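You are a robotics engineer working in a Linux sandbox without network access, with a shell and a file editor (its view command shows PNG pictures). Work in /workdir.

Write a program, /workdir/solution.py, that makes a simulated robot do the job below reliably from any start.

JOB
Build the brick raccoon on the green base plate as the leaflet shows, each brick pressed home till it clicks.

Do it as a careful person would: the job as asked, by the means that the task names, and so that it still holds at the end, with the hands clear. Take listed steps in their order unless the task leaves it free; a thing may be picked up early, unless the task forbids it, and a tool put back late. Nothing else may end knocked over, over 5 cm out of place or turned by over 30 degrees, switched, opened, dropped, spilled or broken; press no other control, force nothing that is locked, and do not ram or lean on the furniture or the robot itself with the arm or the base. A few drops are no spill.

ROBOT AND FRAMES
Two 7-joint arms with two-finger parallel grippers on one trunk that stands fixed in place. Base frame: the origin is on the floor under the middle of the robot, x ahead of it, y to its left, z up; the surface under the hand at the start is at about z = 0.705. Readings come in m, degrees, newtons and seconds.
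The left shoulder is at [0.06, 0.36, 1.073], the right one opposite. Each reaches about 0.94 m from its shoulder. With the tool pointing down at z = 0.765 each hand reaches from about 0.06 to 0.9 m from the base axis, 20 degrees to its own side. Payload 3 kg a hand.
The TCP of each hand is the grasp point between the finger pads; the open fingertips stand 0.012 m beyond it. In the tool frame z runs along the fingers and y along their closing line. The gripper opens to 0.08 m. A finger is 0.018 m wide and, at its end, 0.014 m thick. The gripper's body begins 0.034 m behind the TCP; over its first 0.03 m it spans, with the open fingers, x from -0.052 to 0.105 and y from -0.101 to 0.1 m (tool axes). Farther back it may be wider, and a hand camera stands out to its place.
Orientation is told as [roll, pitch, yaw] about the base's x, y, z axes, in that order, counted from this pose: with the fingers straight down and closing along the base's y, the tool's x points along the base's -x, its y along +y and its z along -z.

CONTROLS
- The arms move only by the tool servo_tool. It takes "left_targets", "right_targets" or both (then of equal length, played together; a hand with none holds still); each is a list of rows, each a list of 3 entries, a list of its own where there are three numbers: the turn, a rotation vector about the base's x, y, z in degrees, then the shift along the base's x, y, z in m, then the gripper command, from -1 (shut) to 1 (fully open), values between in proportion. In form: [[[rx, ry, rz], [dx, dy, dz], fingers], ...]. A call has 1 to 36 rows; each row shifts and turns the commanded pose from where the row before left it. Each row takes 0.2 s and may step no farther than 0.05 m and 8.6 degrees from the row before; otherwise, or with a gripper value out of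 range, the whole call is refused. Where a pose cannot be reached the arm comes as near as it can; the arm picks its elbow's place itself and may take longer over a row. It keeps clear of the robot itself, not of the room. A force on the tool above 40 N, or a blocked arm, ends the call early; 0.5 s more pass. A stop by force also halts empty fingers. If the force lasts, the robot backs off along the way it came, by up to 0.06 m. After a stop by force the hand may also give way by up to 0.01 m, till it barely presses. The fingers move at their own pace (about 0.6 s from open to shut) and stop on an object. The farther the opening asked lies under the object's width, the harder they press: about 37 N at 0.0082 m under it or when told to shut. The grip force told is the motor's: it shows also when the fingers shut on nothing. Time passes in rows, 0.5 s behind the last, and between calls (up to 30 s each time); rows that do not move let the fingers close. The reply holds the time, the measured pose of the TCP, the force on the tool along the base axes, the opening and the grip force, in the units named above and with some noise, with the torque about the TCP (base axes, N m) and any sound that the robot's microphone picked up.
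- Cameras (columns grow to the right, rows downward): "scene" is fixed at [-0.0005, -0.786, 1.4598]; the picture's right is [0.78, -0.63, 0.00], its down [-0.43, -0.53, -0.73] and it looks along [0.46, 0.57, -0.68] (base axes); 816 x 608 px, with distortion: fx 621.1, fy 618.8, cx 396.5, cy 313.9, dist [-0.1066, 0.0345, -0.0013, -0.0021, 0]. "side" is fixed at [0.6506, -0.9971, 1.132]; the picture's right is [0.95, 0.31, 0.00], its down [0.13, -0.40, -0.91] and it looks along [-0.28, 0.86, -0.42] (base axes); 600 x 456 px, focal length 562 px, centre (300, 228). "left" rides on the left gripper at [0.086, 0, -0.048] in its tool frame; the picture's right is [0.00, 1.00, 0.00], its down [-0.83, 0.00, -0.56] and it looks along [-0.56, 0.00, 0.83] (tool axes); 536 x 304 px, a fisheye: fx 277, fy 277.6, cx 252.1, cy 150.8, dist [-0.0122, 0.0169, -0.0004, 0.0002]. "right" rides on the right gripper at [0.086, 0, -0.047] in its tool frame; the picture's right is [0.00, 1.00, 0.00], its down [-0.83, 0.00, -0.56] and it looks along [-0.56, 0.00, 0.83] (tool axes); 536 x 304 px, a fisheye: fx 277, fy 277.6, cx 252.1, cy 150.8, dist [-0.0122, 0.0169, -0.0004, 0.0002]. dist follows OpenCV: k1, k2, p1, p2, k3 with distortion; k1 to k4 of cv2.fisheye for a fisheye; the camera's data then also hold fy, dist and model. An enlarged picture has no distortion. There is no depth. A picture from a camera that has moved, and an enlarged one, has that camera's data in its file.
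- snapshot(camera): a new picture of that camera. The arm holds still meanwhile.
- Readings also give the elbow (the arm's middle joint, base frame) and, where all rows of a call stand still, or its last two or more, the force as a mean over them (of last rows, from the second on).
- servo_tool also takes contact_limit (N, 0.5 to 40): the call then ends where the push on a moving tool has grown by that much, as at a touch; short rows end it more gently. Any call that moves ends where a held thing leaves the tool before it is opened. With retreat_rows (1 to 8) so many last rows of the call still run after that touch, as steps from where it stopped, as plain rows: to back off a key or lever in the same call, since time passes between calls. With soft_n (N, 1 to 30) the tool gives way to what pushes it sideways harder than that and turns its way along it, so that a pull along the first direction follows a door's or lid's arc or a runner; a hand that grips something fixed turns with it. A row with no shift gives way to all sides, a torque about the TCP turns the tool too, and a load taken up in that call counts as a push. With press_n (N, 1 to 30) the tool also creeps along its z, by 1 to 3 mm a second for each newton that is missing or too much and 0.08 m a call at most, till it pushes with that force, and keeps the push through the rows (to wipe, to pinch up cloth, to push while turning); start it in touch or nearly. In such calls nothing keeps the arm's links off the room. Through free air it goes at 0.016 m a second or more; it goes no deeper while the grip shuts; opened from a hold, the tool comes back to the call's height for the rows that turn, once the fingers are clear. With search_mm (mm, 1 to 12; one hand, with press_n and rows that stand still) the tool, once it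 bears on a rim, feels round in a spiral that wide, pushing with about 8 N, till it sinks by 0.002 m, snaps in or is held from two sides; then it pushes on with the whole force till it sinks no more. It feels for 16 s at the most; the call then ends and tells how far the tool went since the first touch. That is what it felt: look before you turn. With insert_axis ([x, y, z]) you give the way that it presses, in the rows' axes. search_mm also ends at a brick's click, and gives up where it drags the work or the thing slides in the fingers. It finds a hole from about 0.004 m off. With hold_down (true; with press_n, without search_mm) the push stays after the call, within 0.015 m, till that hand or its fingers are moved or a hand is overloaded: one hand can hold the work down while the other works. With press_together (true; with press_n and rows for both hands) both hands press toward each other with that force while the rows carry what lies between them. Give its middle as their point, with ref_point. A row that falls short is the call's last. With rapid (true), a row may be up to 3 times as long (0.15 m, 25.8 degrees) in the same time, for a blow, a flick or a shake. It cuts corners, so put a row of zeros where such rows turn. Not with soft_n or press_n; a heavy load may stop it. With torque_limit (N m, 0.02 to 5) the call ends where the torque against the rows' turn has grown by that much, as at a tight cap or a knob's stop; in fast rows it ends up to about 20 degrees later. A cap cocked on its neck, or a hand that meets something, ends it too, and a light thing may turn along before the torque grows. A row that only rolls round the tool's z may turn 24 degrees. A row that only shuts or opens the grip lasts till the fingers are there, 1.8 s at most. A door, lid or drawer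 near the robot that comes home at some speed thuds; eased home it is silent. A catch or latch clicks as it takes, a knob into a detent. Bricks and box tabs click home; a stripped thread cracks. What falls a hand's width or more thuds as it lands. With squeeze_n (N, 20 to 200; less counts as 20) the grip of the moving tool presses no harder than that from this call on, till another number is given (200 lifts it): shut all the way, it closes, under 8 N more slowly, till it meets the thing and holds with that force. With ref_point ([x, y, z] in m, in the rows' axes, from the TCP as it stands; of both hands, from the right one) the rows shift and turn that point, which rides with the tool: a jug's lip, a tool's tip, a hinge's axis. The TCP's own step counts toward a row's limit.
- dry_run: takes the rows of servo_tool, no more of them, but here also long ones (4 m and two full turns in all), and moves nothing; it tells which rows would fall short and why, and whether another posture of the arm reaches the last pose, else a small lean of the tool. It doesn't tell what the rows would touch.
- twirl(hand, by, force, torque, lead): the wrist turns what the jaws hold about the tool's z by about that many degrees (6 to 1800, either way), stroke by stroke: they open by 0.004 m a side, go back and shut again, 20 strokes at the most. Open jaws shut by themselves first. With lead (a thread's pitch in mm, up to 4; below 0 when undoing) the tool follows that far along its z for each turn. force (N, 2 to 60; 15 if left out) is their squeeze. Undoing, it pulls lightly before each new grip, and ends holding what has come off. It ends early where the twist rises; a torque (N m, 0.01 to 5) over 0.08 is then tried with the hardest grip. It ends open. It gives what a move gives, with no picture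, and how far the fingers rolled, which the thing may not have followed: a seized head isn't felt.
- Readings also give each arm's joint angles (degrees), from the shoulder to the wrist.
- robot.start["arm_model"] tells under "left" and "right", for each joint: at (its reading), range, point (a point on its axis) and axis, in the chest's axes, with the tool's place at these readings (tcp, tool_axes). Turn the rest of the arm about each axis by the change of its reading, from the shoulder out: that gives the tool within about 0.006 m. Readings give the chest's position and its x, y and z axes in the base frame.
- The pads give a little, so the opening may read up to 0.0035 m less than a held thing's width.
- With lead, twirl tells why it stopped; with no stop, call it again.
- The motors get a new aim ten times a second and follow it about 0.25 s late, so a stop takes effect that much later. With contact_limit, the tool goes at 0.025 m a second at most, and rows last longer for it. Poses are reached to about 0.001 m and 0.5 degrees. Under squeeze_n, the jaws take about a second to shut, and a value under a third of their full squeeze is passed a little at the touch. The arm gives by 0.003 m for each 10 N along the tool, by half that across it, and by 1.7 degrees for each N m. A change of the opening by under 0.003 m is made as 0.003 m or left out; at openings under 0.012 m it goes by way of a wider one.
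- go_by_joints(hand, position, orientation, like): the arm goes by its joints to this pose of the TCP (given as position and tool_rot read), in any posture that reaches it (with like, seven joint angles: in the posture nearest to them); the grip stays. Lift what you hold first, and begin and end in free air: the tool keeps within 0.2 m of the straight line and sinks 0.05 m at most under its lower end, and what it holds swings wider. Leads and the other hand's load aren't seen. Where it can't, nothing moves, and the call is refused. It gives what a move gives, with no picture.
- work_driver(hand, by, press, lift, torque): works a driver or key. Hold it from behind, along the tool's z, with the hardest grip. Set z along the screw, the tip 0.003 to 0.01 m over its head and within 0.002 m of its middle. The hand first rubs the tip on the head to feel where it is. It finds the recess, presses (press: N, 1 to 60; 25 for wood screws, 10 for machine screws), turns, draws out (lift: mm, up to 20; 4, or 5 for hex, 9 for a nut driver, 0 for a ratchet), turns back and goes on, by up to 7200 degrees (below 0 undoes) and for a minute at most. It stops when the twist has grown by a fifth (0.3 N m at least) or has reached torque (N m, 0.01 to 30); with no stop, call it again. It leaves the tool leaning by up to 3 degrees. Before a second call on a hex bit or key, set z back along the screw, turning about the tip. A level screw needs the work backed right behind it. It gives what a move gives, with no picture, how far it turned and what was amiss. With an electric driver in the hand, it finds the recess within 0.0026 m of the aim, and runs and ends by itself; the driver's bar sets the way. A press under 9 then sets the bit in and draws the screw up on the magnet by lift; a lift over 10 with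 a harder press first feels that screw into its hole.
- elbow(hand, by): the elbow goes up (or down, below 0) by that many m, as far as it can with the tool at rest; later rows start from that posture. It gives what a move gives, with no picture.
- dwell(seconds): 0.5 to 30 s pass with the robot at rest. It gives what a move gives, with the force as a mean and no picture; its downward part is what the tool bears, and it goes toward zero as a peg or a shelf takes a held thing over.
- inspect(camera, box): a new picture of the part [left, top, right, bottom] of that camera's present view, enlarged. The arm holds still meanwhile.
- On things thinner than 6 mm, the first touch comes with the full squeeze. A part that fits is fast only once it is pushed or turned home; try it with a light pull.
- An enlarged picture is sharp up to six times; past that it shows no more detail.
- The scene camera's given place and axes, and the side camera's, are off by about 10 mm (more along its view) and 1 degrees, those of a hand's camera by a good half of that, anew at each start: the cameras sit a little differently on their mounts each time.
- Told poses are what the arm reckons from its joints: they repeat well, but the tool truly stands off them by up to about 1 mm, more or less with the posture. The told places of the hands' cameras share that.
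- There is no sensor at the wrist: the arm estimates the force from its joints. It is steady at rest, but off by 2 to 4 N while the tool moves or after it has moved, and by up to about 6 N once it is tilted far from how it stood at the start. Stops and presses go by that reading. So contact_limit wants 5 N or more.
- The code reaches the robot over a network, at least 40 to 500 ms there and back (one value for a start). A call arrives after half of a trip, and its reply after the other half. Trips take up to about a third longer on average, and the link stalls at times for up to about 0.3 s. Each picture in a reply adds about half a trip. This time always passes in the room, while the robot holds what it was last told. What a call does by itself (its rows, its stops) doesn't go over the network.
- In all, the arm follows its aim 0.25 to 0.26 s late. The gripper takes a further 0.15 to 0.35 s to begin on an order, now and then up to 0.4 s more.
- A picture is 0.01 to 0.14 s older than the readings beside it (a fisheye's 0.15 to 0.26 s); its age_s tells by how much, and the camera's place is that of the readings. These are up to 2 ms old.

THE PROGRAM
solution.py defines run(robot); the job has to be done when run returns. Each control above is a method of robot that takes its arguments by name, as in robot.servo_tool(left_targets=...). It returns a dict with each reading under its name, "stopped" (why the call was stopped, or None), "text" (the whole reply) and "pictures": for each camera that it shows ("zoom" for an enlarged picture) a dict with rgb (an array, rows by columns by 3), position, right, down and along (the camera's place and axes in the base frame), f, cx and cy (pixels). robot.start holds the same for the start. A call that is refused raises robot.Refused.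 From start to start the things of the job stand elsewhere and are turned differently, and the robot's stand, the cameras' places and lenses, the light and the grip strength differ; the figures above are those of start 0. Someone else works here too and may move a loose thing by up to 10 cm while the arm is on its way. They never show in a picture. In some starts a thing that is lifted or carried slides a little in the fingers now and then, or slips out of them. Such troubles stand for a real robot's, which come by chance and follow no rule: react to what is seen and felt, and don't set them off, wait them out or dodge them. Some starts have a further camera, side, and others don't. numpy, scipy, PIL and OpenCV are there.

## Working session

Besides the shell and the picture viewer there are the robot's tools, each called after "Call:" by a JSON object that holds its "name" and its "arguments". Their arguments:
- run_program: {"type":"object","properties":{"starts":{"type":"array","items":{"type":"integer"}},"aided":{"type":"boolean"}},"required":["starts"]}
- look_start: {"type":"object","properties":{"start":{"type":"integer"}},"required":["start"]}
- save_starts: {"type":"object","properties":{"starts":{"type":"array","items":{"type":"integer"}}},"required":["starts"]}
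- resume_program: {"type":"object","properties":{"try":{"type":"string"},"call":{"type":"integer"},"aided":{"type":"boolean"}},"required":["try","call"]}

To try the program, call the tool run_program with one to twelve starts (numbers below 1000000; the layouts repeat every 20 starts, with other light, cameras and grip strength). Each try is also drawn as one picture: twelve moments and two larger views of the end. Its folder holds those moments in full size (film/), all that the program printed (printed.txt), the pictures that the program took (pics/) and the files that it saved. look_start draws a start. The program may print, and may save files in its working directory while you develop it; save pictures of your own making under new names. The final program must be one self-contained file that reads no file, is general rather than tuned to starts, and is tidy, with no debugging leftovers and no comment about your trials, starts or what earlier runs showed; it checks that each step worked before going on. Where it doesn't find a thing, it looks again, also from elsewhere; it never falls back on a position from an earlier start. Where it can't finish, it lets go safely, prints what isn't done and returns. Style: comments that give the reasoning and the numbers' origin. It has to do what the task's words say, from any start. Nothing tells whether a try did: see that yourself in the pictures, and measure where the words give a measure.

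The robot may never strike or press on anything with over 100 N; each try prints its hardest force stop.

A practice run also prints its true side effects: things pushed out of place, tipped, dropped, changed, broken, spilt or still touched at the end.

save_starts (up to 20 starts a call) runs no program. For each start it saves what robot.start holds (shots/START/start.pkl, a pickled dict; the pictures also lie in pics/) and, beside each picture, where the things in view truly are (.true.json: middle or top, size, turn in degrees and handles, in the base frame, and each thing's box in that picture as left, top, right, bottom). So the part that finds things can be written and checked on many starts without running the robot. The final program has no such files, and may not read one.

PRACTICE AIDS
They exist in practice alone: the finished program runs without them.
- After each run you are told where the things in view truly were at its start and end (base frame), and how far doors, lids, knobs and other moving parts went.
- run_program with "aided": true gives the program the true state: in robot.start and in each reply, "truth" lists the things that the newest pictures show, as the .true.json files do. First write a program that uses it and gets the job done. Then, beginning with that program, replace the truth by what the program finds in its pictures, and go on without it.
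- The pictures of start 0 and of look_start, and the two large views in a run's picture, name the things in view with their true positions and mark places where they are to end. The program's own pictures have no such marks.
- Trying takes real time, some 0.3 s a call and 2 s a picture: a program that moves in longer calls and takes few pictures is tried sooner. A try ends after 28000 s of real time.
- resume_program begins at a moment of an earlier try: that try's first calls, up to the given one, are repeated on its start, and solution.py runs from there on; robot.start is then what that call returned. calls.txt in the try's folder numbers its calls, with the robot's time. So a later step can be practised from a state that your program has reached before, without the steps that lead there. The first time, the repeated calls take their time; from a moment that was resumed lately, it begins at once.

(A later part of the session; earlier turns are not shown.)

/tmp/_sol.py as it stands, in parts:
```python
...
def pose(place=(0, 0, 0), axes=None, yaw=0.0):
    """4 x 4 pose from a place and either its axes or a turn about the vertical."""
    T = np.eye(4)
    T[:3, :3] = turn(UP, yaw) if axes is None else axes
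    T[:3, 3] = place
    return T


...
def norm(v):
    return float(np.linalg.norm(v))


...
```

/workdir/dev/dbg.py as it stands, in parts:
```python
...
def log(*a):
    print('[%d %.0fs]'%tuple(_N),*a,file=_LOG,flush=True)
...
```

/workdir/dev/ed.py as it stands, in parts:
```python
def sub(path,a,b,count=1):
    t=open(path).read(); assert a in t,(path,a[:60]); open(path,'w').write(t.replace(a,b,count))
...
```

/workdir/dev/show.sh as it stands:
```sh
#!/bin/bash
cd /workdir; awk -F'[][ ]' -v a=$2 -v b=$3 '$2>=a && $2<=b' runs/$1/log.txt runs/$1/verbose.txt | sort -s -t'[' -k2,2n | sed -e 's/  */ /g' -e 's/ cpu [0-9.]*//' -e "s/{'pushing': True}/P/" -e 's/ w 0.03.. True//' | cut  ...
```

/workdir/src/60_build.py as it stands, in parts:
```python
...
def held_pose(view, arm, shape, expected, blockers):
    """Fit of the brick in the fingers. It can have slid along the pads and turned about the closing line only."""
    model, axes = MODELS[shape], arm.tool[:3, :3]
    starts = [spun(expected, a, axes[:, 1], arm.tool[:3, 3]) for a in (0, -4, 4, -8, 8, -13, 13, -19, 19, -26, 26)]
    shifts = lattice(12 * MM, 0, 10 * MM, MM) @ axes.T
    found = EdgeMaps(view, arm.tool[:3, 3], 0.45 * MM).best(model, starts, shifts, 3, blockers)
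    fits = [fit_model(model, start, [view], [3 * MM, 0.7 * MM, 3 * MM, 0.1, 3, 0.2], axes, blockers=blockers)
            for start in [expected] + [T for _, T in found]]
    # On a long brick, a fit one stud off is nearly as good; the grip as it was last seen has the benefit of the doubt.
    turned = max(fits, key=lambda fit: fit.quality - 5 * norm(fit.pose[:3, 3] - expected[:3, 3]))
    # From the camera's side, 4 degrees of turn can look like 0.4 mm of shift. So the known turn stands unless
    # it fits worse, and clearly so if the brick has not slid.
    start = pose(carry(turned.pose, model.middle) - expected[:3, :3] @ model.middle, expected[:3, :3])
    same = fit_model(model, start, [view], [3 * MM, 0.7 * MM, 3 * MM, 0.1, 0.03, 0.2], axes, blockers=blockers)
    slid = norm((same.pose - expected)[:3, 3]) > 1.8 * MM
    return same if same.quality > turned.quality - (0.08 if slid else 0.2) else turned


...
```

View /workdir/view/a.png

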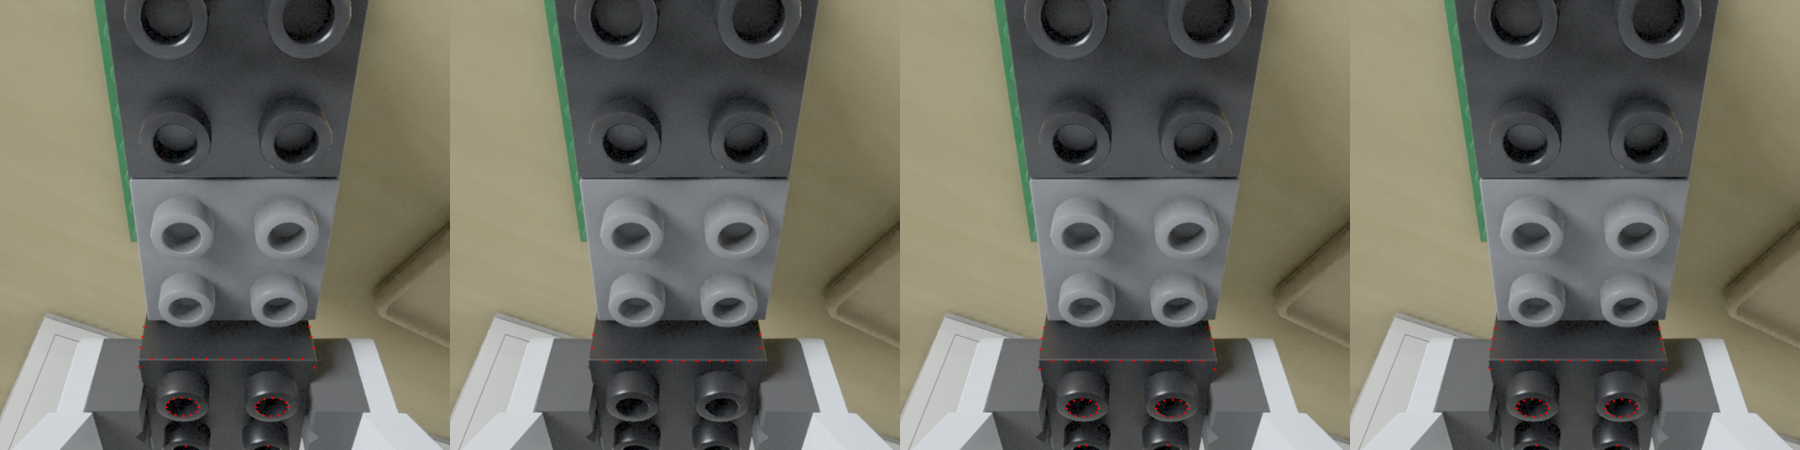

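```bash
cd /workdir && python - <<'E'
import glob,re,numpy as np
for f in sorted(glob.glob('runs/*/log.txt')):
    last=None
    for l in open(f):
        m=None
        if ' cal ' in l or 'survey' in l: m=re.findall(r'\((\S+) (\S+) (\S+) y(\S+)\)',l)
        elif 'track' in l: m=re.findall(r'\((\S+) (\S+) (\S+) y(\S+)\)',l)
        if m:
            p=np.array(list(map(float,m[-1])))
            if last is not None and np.hypot(*(p-last)[:2])>0.008: print(f,l[:22],(p-last)[:2].round(4),'yaw %.1f'%((p[3]-last[3]+90)%180-90), 'plate yaw',p[3])
            last=p
E
sed -n 1,30p runs/050_start329/log.txt | cut -c1-220
```

```text
runs/028_start122/log.txt [187 350s]   track {}  [-0.0004  0.0082] yaw 0.8 plate yaw -99.4
runs/028_start123/log.txt [638 1002s]   track {} [ 0.0063 -0.0057] yaw -0.8 plate yaw -140.1
runs/050_start329/log.txt [57 138s]   track {'wi [0.0657 0.0112] yaw -0.2 plate yaw 168.8
[9 16s]    elbow {'hand': 'left', 'by': 0.2} [-5, 35, 22, 109, 11, 36, -7] [0.6554, 0.1457, 0.8397] left hand out of reach, approached as far as the arm can: row 1
[12 20s] cal left [-6.   -3.94 -3.91] mm rot [ 0.5  -0.33 -0.09] (0.6795 0.0808 0.7050 y168.9)
[29 51s] cal right [ 0.31  0.85 -4.47] mm rot [0.44 0.06 0.12] (0.6792 0.0812 0.7056 y169.0)
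[37 64s]   notice [('white', '2x2', 0.91, 1.27), ('black', '2x2', 0.87, 0.32), ('white', '2x6', 0.85, 1.22), ('grey', '2x2', 0.77, 0.74), ('grey', '2x2', 0.72, 0.74)] patches 4 missing [('black', '2x3'), ('black', '2x3')
[37 64s]   notice [('black', '2x2', 0.88, 0.22), ('black', 'slope', 0.86, 0.23), ('white', '2x6', 0.84, 1.18), ('grey', '2x6', 0.8, 0.71), ('black', 'slope', 0.79, 0.25), ('grey', '2x2', 0.77, 0.73), ('grey', '2x2', 0.74
[37 64s]   notice [('black', '2x2', 0.88, 0.24), ('black', 'slope', 0.85, 0.25), ('black', 'slope', 0.8, 0.25), ('grey', '2x2', 0.74, 0.74), ('grey', 'slope', 0.65, 0.79)] patches 12 missing [('black', '2x3'), ('black', 
[37 64s]   notice [('black', '2x2', 0.81, 0.25), ('black', '2x3', 0.73, 0.22), ('grey', '2x6', 0.71, 0.76), ('grey', '2x2', 0.68, 0.79), ('grey', '2x2', 0.65, 0.79)] patches 1 missing [('black', '2x3'), ('black', '2x2'),
[37 64s]   notice [('black', '2x3', 0.83, 0.23), ('black', '2x3', 0.81, 0.24), ('white', '2x2', 0.78, 1.23), ('black', '2x2', 0.78, 0.22), ('grey', '2x6', 0.76, 0.75), ('black', 'slope', 0.72, 0.24), ('grey', 'slope', 0.
[37 64s]   notice [('black', '2x3', 0.85, 0.23), ('black', 'slope', 0.81, 0.24), ('white', '2x2', 0.76, 1.24), ('grey', 'slope', 0.76, 0.74)] patches 2 missing [] cpu 3.6
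[37 64s] survey 20 missing [] trays ['(0.6952 0.3377 0.7053 y0.0)', '(0.6892 -0.2413 0.7053 y0.0)'] plate (0.6792 0.0812 0.7053 y169.0) cpu 45
[37 64s] == FILL step 2: black 2x3 at stud -3
[37 64s] PLAN step 2: black 2x3 at stud -3 -> ('right', 'black', '2x3', '(0.7400 -0.2035 0.7101 y88.8)', 'grip', [0.0, 0.0, 19.5], 'open 41', 'cost 0.3', 'SHIFT (0.6642 -0.0088 0.7053 y88.8)') cpu 0.2
[39 98s]   notice [('black', '2x3', 0.89, 0.28), ('grey', '2x6', 0.73, 0.9)] patches 1 missing [] cpu 2.3
[39 98s] PLAN step 2: black 2x3 at stud -3 -> ('right', 'black', '2x3', '(0.7397 -0.2027 0.7100 y89.1)', 'grip', [0.0, 0.0, 19.5], 'open 41', 'cost 0.3', 'SHIFT (0.6642 -0.0088 0.7053 y89.1)') cpu 0.2
[42 106s]   pick True w 0.0307
[44 108s]   held q 0.90 [-0.9   0.16 -0.16] mm rot [ 0.   -0.   -0.02] cpu 0.1
[47 113s] PLAN step 2: black 2x3 at stud -3 -> ('left', 'black', '2x3', '(0.6642 -0.0088 0.7052 y89.1)', 'grip', [0.0, 0.0, 19.5], 'open 41', 'cost 0.0', 'slot') cpu 0.0
[50 123s]   notice [('black', '2x3', 0.87, 0.4), ('grey', '2x2', 0.86, 0.96), ('grey', '2x2', 0.81, 0.97)] patches 0 missing [] cpu 2.2
[50 123s] PLAN step 2: black 2x3 at stud -3 -> ('left', 'black', '2x3', '(0.6647 -0.0099 0.7052 y88.9)', 'grip', [0.0, 0.0, 19.5], 'open 41', 'cost 0.0', 'slot') cpu 0.0
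[53 130s]   pick True w 0.0307
[55 132s]   held q 0.92 [ 0.41  0.82 -0.48] mm rot [-0.01  0.    0.02] cpu 0.1
[55 132s]   track {} None cpu 0.2
[57 138s]   track {} None cpu 0.7
[57 138s]   track {'wide': True} ('q 0.90', '(0.7449 0.0924 0.7049 y168.8)', 'tilt', [0.0, -0.05], 'last 0.90') cpu 1.7
[57 138s] FOUND building (0.7449 0.0924 0.7053 y168.8)
[59 144s]   held q 0.92 [ 0.01 -0.69  0.31] mm rot [-0.   -0.    0.01] cpu 0.1
[59 144s]   track {} ('q 0.90', '(0.7449 0.0937 0.7052 y168.7)', 'tilt', [-0.06, -0.06], 'last 0.90') cpu 0.1
[61 147s]   held q 0.89 [-0.1   0.16 -0.26] mm rot [-0.  0.  0.] cpu 0.1
[61 147s]   track {} ('q 0.86', '(0.7451 0.0936 0.7056 y168.7)', 'tilt', [-0.12, -0.03], 'last 0.86') cpu 0.1
[72 158s]   PRESS True taken 2x3 at (-0.2 0.3) 2.9|3 2.9|8 2.8|11 2.6|14 2.4|17 -0.1|16 -0.1|1 drift (0.1 -0.3)
```

```bash
cd /workdir && bash dev/show.sh 051_start330 441 506 210; grep -n "pop" runs/0[2-5]*/log.txt | cut -c1-160 | head -40
```

```text
[441 760s] track {} ('q 0.75', '(0.6679 0.0221 0.7054 y150.8)', 'tilt', [0.17, 0.15], 'last 0.66')
[441 760s] finish True joined 17 built 17 
[441 760s] == FILL step 8: grey 2x6 at stud -1
[441 760s] PLAN step 8: grey 2x6 at stud -1 -> ('right', 'grey', '2x6', '(0.5114 -0.2139 0.7101 y88.9)', 'grip', [0.0, 0.0, 19.5], 'open 41', 'cost 0.0', 'slot')
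[442 765s] right 19 {} tool [ 511.7 -212.8 820. ] aim-tool [-0.18 -0.69 -0.25] [ 0. 0.19 -0.05] F [ 2.4 -0.7 1.2] w 0.0416 True J 17
[443 765s] notice [('grey', '2x6', 0.83, 0.73)] patches 0 missing []
[443 765s] PLAN step 8: grey 2x6 at stud -1 -> ('right', 'grey', '2x6', '(0.5114 -0.2130 0.7101 y88.9)', 'grip', [0.0, 0.0, 19.5], 'open 41', 'cost 0.0', 'slot')
[444 768s] right 5 {} tool [ 511.9 -212.8 756. ] aim-tool [-0.34 -0.12 -0.31] [ 0.06 -0.07 -0.07] F [-0.6 -0.6 2.4] w 0.0416 True J 17
[445 770s] right 2 {'contact_limit': 9} tool [ 511.6 -213.3 729.5] aim-tool [-0.15 0.2 0.08] [ 0.06 -0.07 -0.01] F [-0.5 -1. -1. ] w 0.0416 True J 17
[446 772s] pick True w 0.0304
[446 772s] right 2 {} tool [ 511.6 -213.3 729.5] aim-tool [-0.1 0.13 0.05] [ 0.04 -0.04 -0.01] F [-0.4 -0.9 -1. ] J 17
[447 776s] right 13 {} tool [681.4 13.8 876.5] aim-tool [ 0.29 0.31 -0.24] [-0.15 0.01 0.04] F [-0.8 0.4 1.3] J 17
[448 776s] held q 0.85 [-0.52 0.21 -0.2 ] mm rot [ 0.02 -0. -0.05]
[448 776s] track {} ('q 0.76', '(0.6681 0.0219 0.7056 y151.0)', 'tilt', [0.02, -0.29], 'last 0.00')
[449 779s] right 3 {'contact_limit': 8} tool [681.7 14.4 854. ] aim-tool [ 0.22 -0.21 -0.35] [-0.16 0.01 0.1 ] F [-1.5 0.1 -0.6] J 17
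[450 779s] held q 0.86 [0.4 0.07 0.01] mm rot [ 0.01 -0. -0. ]
[450 779s] track {} ('q 0.69', '(0.6684 0.0220 0.7056 y150.7)', 'tilt', [-0.05, -0.32], 'last 0.00')
[451 781s] right 2 {} tool [681.9 14.4 852.3] aim-tool [ 0.09 -0.05 -0.18] [-0.16 0.01 -0.08] F [0.3 0.1 0.2] J 17
[452 782s] right 3 P tool [682. 14.6 849.7] aim-tool [-0.34 -0.5 -3.18] [-0.2 0.11 -0.12] F [-0.9 0. 4.7] J 17
[453 783s] right 2 P tool [682.5 14.8 849.7] aim-tool [-0.75 -0.65 -5.38] [-0.28 0.16 -0.12] F [-1.7 -1.3 8.4] J 17
[454 784s] right 2 P tool [682.5 14.8 849.7] aim-tool [-1.22 -0.93 -7.58] [-0.37 0.21 -0.12] F [-2.3 -0.7 12. ] J 17
[455 785s] right 2 P tool [682.5 14.8 849.5] aim-tool [-1.69 -1.21 -9.58] [-0.1 0.28 -0.12] F [-1.7 -0.3 17.6] J 17
[456 786s] right 2 P tool [682.4 14.8 849.5] aim-tool [ -2.01 -1.47 -11.78] [-0.19 0.33 -0.12] F [-0.7 -0.6 20.9] J 17
[457 787s] right 2 P tool [682.4 14.8 849.4] aim-tool [ -2.48 -1.75 -13.88] [-0.22 0.47 -0.12] F [-2.2 -1.3 24.3] J 17
[458 788s] right 2 P tool [682.4 14.8 849.3] aim-tool [ -2.93 -2.02 -15.98] [-0.31 0.52 -0.12] F [-0.8 -1.3 27.1] J 17
[459 790s] right 2 P tool [682.4 14.8 849.3] aim-tool [ -3.16 -2.16 -17.18] [-0.4 0.57 -0.12] F [-1.4 0.1 28.3] J 17
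[460 790s] right 2 P tool [682.4 14.8 849.3] aim-tool [ -3.42 -2.31 -18.38] [-0.35 0.65 -0.12] F [-2.2 -0.5 30.3] J 17
[461 792s] right 2 P tool [682.4 14.8 849.2] aim-tool [ -3.67 -2.47 -19.48] [-0.44 0.7 -0.12] F [-2.9 -1.1 31.9] J 17
[462 793s] right 2 P tool [682.5 14.5 849.1] aim-tool [ -4.01 -2.31 -20.58] [-0.48 0.84 -0.12] F [-1. -0.5 33.1] J 17
[463 795s] right 8 P tool [682.4 14.7 849. ] aim-tool [-0.36 -0.37 -2.48] [ 0.04 0.32 -0.12] F [-0.8 -1.6 4. ] J 17
[464 796s] PRESS False taken 2x6 at (-0.2 -0.2) 3.2|5 3.2|8 3.2|12 3.0|18 3.0|21 2.9|24 2.8|27 2.8|28 2.8|30 2.7|32 2.6|33 2.5|4 2.5|-0 drift (-0.1 -0.3)
[464 796s] right 2 P tool [682.1 14.6 849. ] aim-tool [0.3 0.1 0. ] [ 0.09 -0.05 0. ] F [-0.8 -1.2 -0.3] J 17
[465 797s] right 2 {} tool [682.1 14.7 848.9] aim-tool [0.19 0. 0.06] [ 0.06 -0.03 0. ] F [ 1.5 -1. -1. ] J 17
[466 798s] right 3 {} tool [682.3 14.4 879.6] aim-tool [-0. 0.2 -0.41] [-0.02 0.01 -0. ] F [-0.1 -1.3 -0.2] J 17
[467 798s] track {} ('q 0.68', '(0.6688 0.0219 0.7078 y150.9)', 'tilt', [-0.23, -0.5], 'last 0.77')
[468 802s] right 6 {} tool [668.7 22. 871.2] aim-tool [ 0.08 -0.06 -0.11] [ 0.17 -0.1 0.05] F [ 1.5 -2. -1.9] w 0.0 True J 17
[469 803s] right 4 P tool [668.2 21.9 865.5] aim-tool [-0.21 -0.52 -2.47] [ 0.22 -0.01 0.07] F [-0.1 0.1 4.9] w 0.0 True J 17
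[470 804s] right 2 P tool [668.6 22.3 865.4] aim-tool [ 0.09 -0.48 -4.57] [0.06 0.31 0.17] F [-1.1 -1.9 9. ] w 0.0 True J 17
[471 806s] right 2 P tool [668.6 22.3 865.4] aim-tool [-0.33 -0.75 -6.77] [0.06 0.31 0.17] F [-0.1 -0.3 11.9] w 0.0 True J 17
[472 807s] right 2 P tool [668.6 22.3 865.4] aim-tool [-0.77 -1.02 -8.97] [0.06 0.31 0.17] F [-1.5 -1.3 15.4] w 0.0 True J 17
[473 808s] right 2 P tool [668.6 22.3 865.4] aim-tool [ -1.21 -1.3 -11.17] [0.02 0.45 0.17] F [ 0.2 -0.9 18.1] w 0.0 True J 17
[474 809s] right 2 P tool [668.6 22.3 865.4] aim-tool [ -1.65 -1.58 -13.37] [0.02 0.45 0.17] F [-1.3 -2. 21.7] w 0.0 True J 17
[475 810s] right 2 P tool [668.6 22.3 865.4] aim-tool [ -2.1 -1.85 -15.57] [-0.07 0.5 0.17] F [-2.8 -1.2 24.8] w 0.0 True J 17
[476 811s] right 2 P tool [668.3 22.4 864.9] aim-tool [ -2.24 -2.23 -17.27] [-0.13 0.99 0.17] F [-3.4 -1.1 26.9] w 0.0 True J 17
[477 812s] right 2 P tool [667.8 22.6 864. ] aim-tool [ -1.88 -2.52 -17.57] [-0.08 1.08 0.17] F [-3.5 -1.6 26.6] w 0.0 True J 17
[478 813s] right 2 P tool [667.8 22.6 864. ] aim-tool [ -1.94 -2.56 -18.77] [-0.04 1.17 0.16] F [-3.6 -2.1 28.1] w 0.0 True J 17
[479 814s] right 2 P tool [667.8 22.7 863.9] aim-tool [ -2.18 -2.81 -19.87] [0.01 1.25 0.16] F [-4.9 -3. 31.4] w 0.0 True J 17
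[480 815s] right 2 P tool [667.8 22.7 863.9] aim-tool [ -2.4 -2.95 -21.07] [0.01 1.25 0.16] F [-5.3 -1.6 32.9] w 0.0 True J 17
[481 816s] right 2 P tool [667.9 22.7 863.9] aim-tool [ -2.74 -3.1 -22.27] [0.01 1.25 0.16] F [-6.1 -2.1 34.7] w 0.0 True J 17
[482 817s] right 2 P tool [667.6 22.2 864.1] aim-tool [ -2.68 -3.02 -20.48] [0.14 1.07 0.07] F [ 0.1 -0.2 31.5] w 0.0 True J 17
[483 818s] right 2 P tool [668.8 23.4 863.5] aim-tool [ -3.44 -3.4 -19.88] [-0.66 1.28 0.16] F [-4.4 -2.4 30. ] w 0.0 True J 17
[484 820s] servo right 2 {} pos [0.6688, 0.0233, 0.8635] F [-0.9, 0.5, 2.5] w 0.0101 stops so far: 1, the hardest at 40 N | stopped in row 2 (right hand): the force on the tool passed its limit at 40 N (the rea
[484 820s] right 2 P tool [668.8 23.3 863.5] aim-tool [0. 0. 0.] [0. 0. 0.] F [-0.9 0.5 2.5] w 0.0101 False J 17
[485 821s] right 2 P tool [668.5 22. 863.5] aim-tool [ 0.33 -0.1 -0.47] [-0.04 0.14 -0. ] F [0.6 1.3 2.2] w 0.0 True J 17
[486 822s] PRESS False taken None at (-0.5 0.3) 2.5|5 2.4|9 2.4|12 2.4|15 2.4|18 2.4|22 2.4|25 1.9|27 1.0|27 1.0|28 0.9|31 0.9|33 0.9|35 1.1|32 0.5|30 0.5|2 0.5|2 0.5|2 drift (-0.2 0.0)
[486 822s] right 2 P tool [668.6 22. 863.5] aim-tool [-0.1 0. 0. ] [-0. 0. 0.] F [0.6 1.3 2.1] w 0.0 True J 17
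[487 823s] right 2 {} tool [668.1 21.4 874.3] aim-tool [0.26 0.39 0.78] [-0.02 0.23 -0. ] F [-0.3 0. -3.8] w 0.0 True J 17
[488 823s] track {} ('q 0.72', '(0.6722 0.0256 0.7067 y149.9)', 'tilt', [-0.09, -0.67], 'last 0.78')
[489 826s] right 6 {} tool [699.7 8.8 870.6] aim-tool [0.15 0.5 0.28] [-0.14 0.15 0.09] F [ 0.1 -1.6 -1.4] w 0.0 True J 17
[490 827s] right 4 P tool [699.2 8.9 864.1] aim-tool [ 0.01 0.24 -1.07] [-0.21 0.24 0.14] F [ 0.8 -1.2 2.6] w 0.0 True J 17
[491 828s] right 2 P tool [700.1 9.1 864.2] aim-tool [-0.16 0.47 -3.37] [-0.16 0.32 0.14] F [-0.4 -0.9 6.4] w 0.0003 True J 17
[492 829s] right 2 P tool [700.1 9.1 864.2] aim-tool [-0.48 0.28 -5.57] [-0.2 0.46 0.14] F [ 1.1 -1.1 9.1] w 0.0 True J 17
[493 830s] right 2 P tool [700.2 9.3 864.2] aim-tool [-1.04 -0.18 -7.77] [-0.02 0.36 0.14] F [-0.6 -1.2 14.1] w 0.0 True J 17
[494 831s] right 2 P tool [700.2 9.3 864.1] aim-tool [-1.49 -0.44 -9.87] [-0.01 0.58 0.14] F [ 0.8 1.1 16.3] w 0.0 True J 17
[495 832s] right 2 P tool [700.3 9.1 863.8] aim-tool [ -2.02 -0.49 -11.77] [-0.09 0.63 0.14] F [-0.4 -1.9 18.7] w 0.0 True J 17
[496 833s] right 2 P tool [700.3 9.1 863.7] aim-tool [ -2.41 -0.71 -13.87] [-0.27 0.73 0.14] F [ 1.1 -1.8 21.8] w 0.0 True J 17
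[497 834s] right 2 P tool [700.4 9. 863.3] aim-tool [ -2.94 -0.86 -15.67] [-0.37 0.56 0.14] F [ 0.4 -2.4 24.8] w 0.0 True J 17
[498 836s] right 2 P tool [700.4 8.9 863.2] aim-tool [ -3.31 -0.98 -17.77] [-0.59 0.57 0.14] F [ 1.9 -2. 28.1] w 0.0 True J 17
[499 836s] servo right 2 {} pos [0.7005, 0.0089, 0.8632] F [1.5, -2.4, 29.6] w 0.0 heard: pop | stops so far: 1, the hardest at 40 N
[499 836s] right 2 P tool [700.5 8.9 863.2] aim-tool [ -3.63 -1.11 -18.97] [-0.51 0.52 0.14] F [ 1.5 -2.4 29.6] w 0.0 True J 16
[500 839s] servo right 8 {} pos [0.6992, 0.0096, 0.863] F [-0.6, -0.6, 0.7] w 0.0 heard: click | stops so far: 1, the hardest at 40 N
[500 839s] right 8 P tool [699.2 9.6 863. ] aim-tool [ 0.74 -0.03 0.03] [-0.05 -0.09 0.14] F [-0.6 -0.6 0.7] w 0.0 True J 17
[501 840s] PRESS True taken None at (0.4 0.3) 1.1|3 1.2|6 1.2|9 1.2|14 1.1|16 0.8|19 0.7|22 0.3|25 0.2|28 0.2|30 -0.0|1 -0.0|0 drift (-0.5 0.4)
[501 840s] right 2 P tool [699.3 9.5 863. ] aim-tool [-0.1 0.1 0. ] [0.05 0.09 0. ] F [-0.4 -0.8 0. ] w 0.0 True J 17
[502 841s] right 2 {} tool [699. 9.3 874.7] aim-tool [0.13 0.2 0.19] [-0. 0. -0.] F [ 0.4 0.4 -2.5] w 0.0 True J 17
[503 841s] track {} ('q 0.75', '(0.6707 0.0268 0.7053 y150.0)', 'tilt', [-0.0, -0.29], 'last 0.77')
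[504 844s] right 6 {} tool [684.4 19.2 871.2] aim-tool [ 0.13 -0.26 -0.11] [-0.03 -0.06 0.14] F [ 0.2 -1.5 0.5] w 0.0 True J 17
[505 845s] right 4 P tool [683.6 18.2 863.3] aim-tool [ 0.16 0.09 -0.27] [-0.05 -0.09 0.22] F [-0.3 -1.2 0.1] w 0.0 True J 17
[506 846s] right 2 P tool [684.7 19.1 863.1] aim-tool [-0.1 -0.3 -2.27] [-0.09 0.05 0.22] F [-0.8 -2.4 2.6] w 0.0 True J 17
runs/020_start4/log.txt:139:[270 504s]   servo left 3 {} pos [0.6697, 0.0156, 0.7917] F [-0.6, 0.2, 8.9] w 0.0307 heard: pop
runs/023_start115/log.txt:281:[516 1022s]   servo left 2 {} pos [0.5183, 0.004, 0.8815] F [-1.0, 0.1, 2.9] w 0.0101 heard: click, pop, pop, pop | stops so far: 
runs/023_start117/log.txt:54:[108 227s]   servo right 2 {} pos [0.6267, -0.0799, 0.7308] F [1.4, -0.8, 9.8] w 0.0306 heard: click, pop
runs/023_start117/log.txt:282:[535 964s]   servo left 2 {} pos [0.6189, -0.0425, 0.8665] F [-6.1, 1.0, 30.7] w 0.0306 heard: pop, pop
runs/023_start117/log.txt:283:[537 966s]   servo left 2 {} pos [0.6194, -0.0435, 0.8659] F [-5.0, 0.7, 32.5] w 0.0306 heard: click, pop, pop
runs/023_start119/log.txt:157:[309 533s]   servo left 2 {} pos [0.6575, 0.0224, 0.792] F [-1.5, -0.5, 8.3] w 0.0307 heard: pop
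runs/025_start116/log.txt:48:    if not hasattr(b,'true'): b.true=b.pose; b.lean=_LEAN.pop(0)
runs/025_start116/log.txt:50:IndexError: pop from empty list
runs/041_start300/log.txt:323:[643 1246s]   servo left 2 {} pos [0.5183, -0.0289, 0.8495] F [-2.1, 2.7, 24.1] w 0.0308 heard: pop
runs/041_start309/log.txt:231:[414 795s]   servo right 3 {} pos [0.6646, 0.081, 0.792] F [-2.1, -1.1, 5.8] w 0.0309 heard: pop
runs/042_start314/log.txt:262:[560 1029s]   servo right 2 {} pos [0.7151, 0.0224, 0.8626] F [-1.4, -0.8, 18.0] w 0.0 heard: pop
runs/042_start316/log.txt:97:[201 423s]   servo left 2 {} pos [0.7623, 0.1729, 0.7534] F [-4.5, 0.1, 11.3] w 0.0308 heard: pop
runs/042_start317/log.txt:208:[377 614s]   servo left 2 {} pos [0.601, -0.0042, 0.8263] F [-1.4, -0.5, 1.3] w 0.0307 heard: pop, click
runs/042_start318/log.txt:148:[273 473s]   servo right 2 {} pos [0.5377, -0.4023, 0.7327] F [0.1, 1.3, 2.8] w 0.0306 heard: pop
runs/050_start322/log.txt:260:[467 806s]   servo left 3 {} pos [0.5919, -0.0022, 0.8522] F [-2.6, 1.4, 6.6] w 0.0307 heard: pop
runs/051_start330/log.txt:261:[499 836s]   servo right 2 {} pos [0.7005, 0.0089, 0.8632] F [1.5, -2.4, 29.6] w 0.0 heard: pop | stops so far: 1, the hardest at 
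runs/051_start331/log.txt:203:[361 646s]   servo left 3 {} pos [0.7011, -0.0015, 0.8124] F [-1.3, 0.1, 8.7] w 0.0309 heard: pop
runs/051_start331/log.txt:264:[456 809s]   servo left 11 {} pos [0.6725, 0.0266, 1.0101] F [1.1, -1.8, -4.0] w 0.0309 heard: pop
```

```bash
cd /workdir && cp -r src /tmp/src_before_alias && cat dev/res.py dev/e_push.py dev/e_one.py && sed -n '/def shift/,/def next_move/p' src/50_plan.py | head -120; sed -n '/def thumb/,/^    def [a-z]/p' src/50_plan.py
```

```text
# usage: res.py RUN CALL [experiment.py]  -> solution.py that resumes from the saved state
import sys,base64,glob,zlib
run,call=sys.argv[1:3]
src=''.join(open(f).read() for f in sorted(glob.glob('/workdir/src/*.py')))+open('/workdir/dev/dbg.py').read()
blob=base64.b64encode(zlib.compress(open('/workdir/runs/%s/state_%s.pkl'%(run,call),'rb').read())).decode()
src+='''
import base64,zlib
_STATE=pickle.loads(zlib.decompress(base64.b64decode("%s")))
_N[0]=%s
def experiment(b): b.build()
'''%(blob,call)
if len(sys.argv)>3: src+=open(sys.argv[3]).read()
src+='''
def run(robot):
    try: experiment(_restore(Spy(robot),_STATE))
    except Exception:
        log(traceback.format_exc()); print(traceback.format_exc()[-600:])
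'''
open('/workdir/solution.py','w').write(src)
def push_at(b,slot,off,studs,lean=0,quarters=range(4),cap=None):
    global HARDEST
    old=HARDEST; HARDEST=cap or old
    studs_T=b.scene.plate@slot.pose@pose(slot.solid.studs.mean(0)+np.array(off)*MM)
    boxes,ch=b.scene.boxes(),[]
    for q,arm in itertools.product(quarters,b.arms):
        for p in {lean,-lean}:
            tool=studs_T@tool_pose((0,0,0),90*q,p)@pose((0,0,-TIP-MM))
            if lean: tool=pose((9*MM*abs(np.sin(np.radians(p))))*UP)@tool
            pts=carry(tool,hand_points(SHUT))
            if arm.reaches(tool) and clearance(pts+2*MM*UP,boxes)>1.5*MM:
                ch.append((b.planner.strain(arm,tool,pts)+2*(arm is not b.active)+abs(arm.twist(tool)-arm.twist(arm.tool))/180,arm,tool))
    if not ch: log('NO WAY',slot,off); HARDEST=old; return
    _,arm,tool=min(ch,key=lambda c:c[0])
    b.travel(arm,pose(8*MM*UP)@tool,SHUT,rest=3)
    j=b.link.joined
    if lean:
        arm.go(pose(-12*MM*UP)@tool,contact_limit=5); log('touch',((arm.tool-tool)[:3,3]*1000).round(1)); tool=pose(arm.tool[:3,3],tool[:3,:3])
    b.press(arm,tool,studs); b.rise(arm,0.012)
    log('PUSH',slot,off,'->',b.link.joined-j); HARDEST=old; return b.link.joined-j
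def wake(b,n):
    for a in b.arms: a.reply=b.link.start
    arm=b.active; arm.aim=arm.tool; arm.opening=SHUT
    b.scene.count_built(n)
    b.rise(arm,0.03)
    b.scene.track(b.sight(arm),arm.fingers())
def experiment(b):
    b.fill(RACCOON[len(b.scene.built)])
    b.park(b.active)
    def shift(self, brick, serves, moves=None):
        """A move that sets the brick down where `serves(brick there, boxes)` holds."""
        if brick.stray:
            return self.rescue(brick)
        boxes = self.scene.boxes(self.others(brick))
        moves = sorted(self.holds(brick, boxes) if moves is None else moves, key=lambda move: move.cost)
        moves = [move for arm in self.arms for move in [m for m in moves if m.arm is arm][:4]]
        room, obstacles = 15 * MM, np.vstack([boxes, self.scene.clutter])
        footprint = lattice(*brick.solid.high[:2], step=5 * MM)
        spots = self.spots(brick.solid.high[1] + room, 0.5 * (brick.middle + self.scene.plate[:3, 3]), boxes)
        best, tried = None, []
        for spot in spots if moves else []:
            if any(norm(spot - other) < 0.04 for other in tried):
                continue
            goals = {yaw: pose(spot, yaw=yaw_of(brick.pose) + yaw) for yaw in (0, 45, -45, 90, -90, 135, -135, 180)}
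            goals = {yaw: T for yaw, T in goals.items() if level_gaps(carry(T, footprint), obstacles).min() > room}
            tried += [spot] if goals else []
            for yaw, goal in goals.items():
                there = Brick(brick.shape, goal, 1, 0, 0)
                costs = [self.landing(move, goal, boxes) for move in moves]
                move = cheapest(move.to(goal, cost + abs(yaw) / 180 + len(tried) / 4)
                                for move, cost in zip(moves, costs) if cost is not None)
                if move and (best is None or move.cost < best.cost):
                    after = serves(there, boxes)
                    if after and (best is None or move.cost + after.cost < best.cost):
                        best = move.to(move.goal, after.cost)
            if best and best.cost < min(move.cost for move in moves) + len(tried) / 4 + 1.5:
                break
        return best

    def roomy_spots(self, brick, boxes):
        """Some free places with their costs; a leaning hand wants 0.11 m of room round it."""
        spots, chosen = np.array(self.spots(0.035, brick.middle, boxes)).reshape(-1, 3), []
        rooms = level_gaps(spots, np.vstack([boxes, self.scene.clutter])).min(1)
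        costs = (0.11 - rooms).clip(0) / 0.02 + np.linalg.norm(spots - brick.middle, axis=1) / 0.15
        for index in costs.argsort():
            if len(chosen) < 20 and all(norm(spots[index] - spot) > 0.04 for _, spot in chosen):
                chosen.append((costs[index], spots[index]))
        return chosen

    def sequel(self, brick, goal, boxes):
        """The next hold on a fallen brick once it has been let go at the goal, or None."""
        there = Brick(brick.shape, brick.solid.settled(goal, self.scene.floor_at(goal[:3, 3])), 1, 0, 0)
        face = int(brick.solid.face_under(-goal[2, :3]))
        there.stray = face > 0
        if level_gaps(carry(there.pose, there.solid.hull), boxes).min() < 0.012:
            return None
        grips = turning_grips(brick.shape, face) if there.stray else FIRM_GRIPS[brick.shape]
        return cheapest(self.holds(there, boxes, grips))

    def rescue(self, brick):
        """A move that lays a fallen brick on a roomy spot, as near to upright as the hand can turn it."""
        boxes, kinds = self.scene.boxes(self.others(brick)), collections.defaultdict(list)
        for move in self.holds(brick, boxes):
            way = laying(brick.shape, move.grip)
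            lean = np.degrees(np.arccos(-(brick.pose @ move.grip.pose)[2, 2].clip(-1, 1)))
            # A little chance in the cost keeps a try that has failed from being made the same way again.
            kinds[move.arm, way.left].append((move.to(None, way.cost + lean / 30 + CHANCE.random()), way))
        # To carry it off without turning it is of use only where the hand has no room to lean.
        fewest = min((left for _, left in kinds), default=0)
        choices = [choice for (_, left), kind in kinds.items() if left == fewest
                   for choice in sorted(kind, key=lambda choice: choice[0].cost)[:5]]
        options = []
        for (move, way), (cost, spot), lift, yaw in itertools.product(choices, self.roomy_spots(brick, boxes),
                                                                      (0, 0.012), range(0, 360, 30)):
            goal = tool_pose(spot + (way.height + lift) * UP, yaw, way.pitch) @ inverse(move.grip.pose)
            options.append(move.to(goal, cost + lift / (1.5 * MM)))
        ground, best = np.vstack([boxes, self.scene.floors()]), None
        for option in sorted(options, key=lambda option: option.cost):
            if best and best.cost < option.cost + 3:
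                break
            strain = self.landing(option, option.goal, ground)
            after = strain is not None and self.sequel(brick, option.goal, boxes)
            if after:
                best = cheapest(filter(None, (best, option.to(option.goal, strain + after.cost / 3))))
        return best

    def drag_off(self, brick):
        """The last resort for a brick that offers no hold: take it askew, and put it on a roomy spot as it lies."""
        boxes = self.scene.boxes(self.others(brick))
        hold = cheapest(self.holds(brick, boxes, askew_grips(brick)))
        if hold is None or any(self.holds(brick, boxes)):
            return None
        foot = np.append(brick.middle[:2], carry(brick.pose, brick.solid.hull)[:, 2].min())
        moves = []
        for (cost, spot), yaw in itertools.product(self.roomy_spots(brick, boxes), range(-180, 180, 45)):
            goal = pose(spot, yaw=yaw) @ pose(-foot) @ brick.pose
            strain = self.landing(hold, goal, boxes)
            if strain is not None:
                moves.append(hold.to(goal, 100 + cost + strain + abs(yaw) / 180))
        return cheapest(moves)

    def stays_handy(self, brick, boxes):
        """A hold that the brick will still offer beside the finished raccoon."""
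        finished = np.vstack([boxes, self.scene.boxes([], RACCOON)])
        return cheapest(self.holds(brick, finished, FIRM_GRIPS[brick.shape]))

    def free_up(self, bricks, serves):
        """A move that sets one of the bricks down where it serves, or else takes a neighbour out of its way."""
        move = cheapest(filter(None, (self.shift(brick, serves) for brick in bricks)))
        pairs = [(brick, other) for brick in bricks for other in self.others(brick)
                 if norm(other.middle - brick.middle) < 0.11]
        pairs.sort(key=lambda pair: (not any(self.holds(pair[0], self.scene.boxes(self.others(*pair)))),
                                     norm(pair[0].middle - pair[1].middle)))
        for brick, other in pairs:
            apart = 0.11 * brick.stray
            move = move or self.shift(other, lambda there, boxes: norm(there.middle - brick.middle) > apart
                                      and self.stays_handy(there, boxes))
        return move or cheapest(filter(None, map(self.drag_off, bricks)))

    def next_move(self, slot):
    def thumb(self, slot, offset, active):
        """The arm and the pose in which its shut fingertips stand on a built brick's studs; both None if none do."""
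        studs = self.scene.plate @ slot.pose @ pose(slot.solid.studs.mean(0) + [offset, 0, 0])
        boxes, choices = self.scene.boxes(), []
        for quarter, arm in itertools.product(range(4), self.arms):
            tool = studs @ tool_pose((0, 0, TIP + MM), 90 * quarter)      # by touch, they reach 1 mm farther
            points = carry(tool, hand_points(SHUT))
            if arm.reaches(tool) and clearance(points + 2 * MM * UP, boxes) > 2.5 * MM:
                turning = abs(arm.twist(tool) - arm.twist(arm.tool)) / 180
                choices.append((self.strain(arm, tool, points) + turning + 2 * (arm is not active), arm, tool))
        return min(choices, key=lambda choice: choice[0])[1:] if choices else (None, None)

    def face(self):
```

```bash
cd /workdir && sed -n '/def landing/,/^    def [a-z]/p' src/50_plan.py; sed -n '/^class Move/,/^def /p' src/50_plan.py | head -40; cat > /tmp/e.py <<'E'
import sys; sys.path.insert(0,'/workdir/dev')
from ed import *
sub(B,'''    # On a long brick, a fit one stud off is nearly as good; the grip as it was last seen has the benefit of the doubt.
    turned = max(fits, key=lambda fit: fit.quality - 5 * norm(fit.pose[:3, 3] - expected[:3, 3]))
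''','''
    def merit(fit):
        """A turn that hides the studs' holes leaves few points, which fit too easily; those it loses count half."""
        return 0.5 + (fit.quality - 0.5) * min(1.0, len(fit.support) / max(len(fits[0].support), 1))

    # On a long brick, a fit one stud off is nearly as good; the grip as it was last seen has the benefit of the doubt.
    turned = max(fits, key=lambda fit: merit(fit) - 5 * norm(fit.pose[:3, 3] - expected[:3, 3]))
''')
sub(B,"return same if same.quality > turned.quality - (0.08 if slid else 0.2) else turned","return same if merit(same) > merit(turned) - (0.08 if slid else 0.2) else turned")
E
python /tmp/e.py
```

```text
    def landing(self, move, goal, boxes):
        """The cost of letting go of the move's brick at this pose, or None if the hand can't get there."""
        tool = goal @ move.grip.pose
        if not self.gets_to(move.arm, tool, boxes):
            return None
        points = carry(tool, hand_points(move.grip.width + RELEASE))
        return self.strain(move.arm, tool, points) if clearance(points, boxes) > 1.5 * MM else None

    def others(self, *bricks):
class Move:
    """An arm takes a brick by a grip and brings it to `goal`: its slot, or (slot None) a free spot."""

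    def __init__(self, arm, brick, grip, opening, cost, goal=None, slot=None):
        self.arm, self.brick, self.grip, self.opening = arm, brick, grip, opening
        self.cost, self.goal, self.slot = cost, goal, slot

    def to(self, goal, cost, slot=None):
        return Move(self.arm, self.brick, self.grip, self.opening, self.cost + cost, goal, slot)


def cheapest(moves):
```

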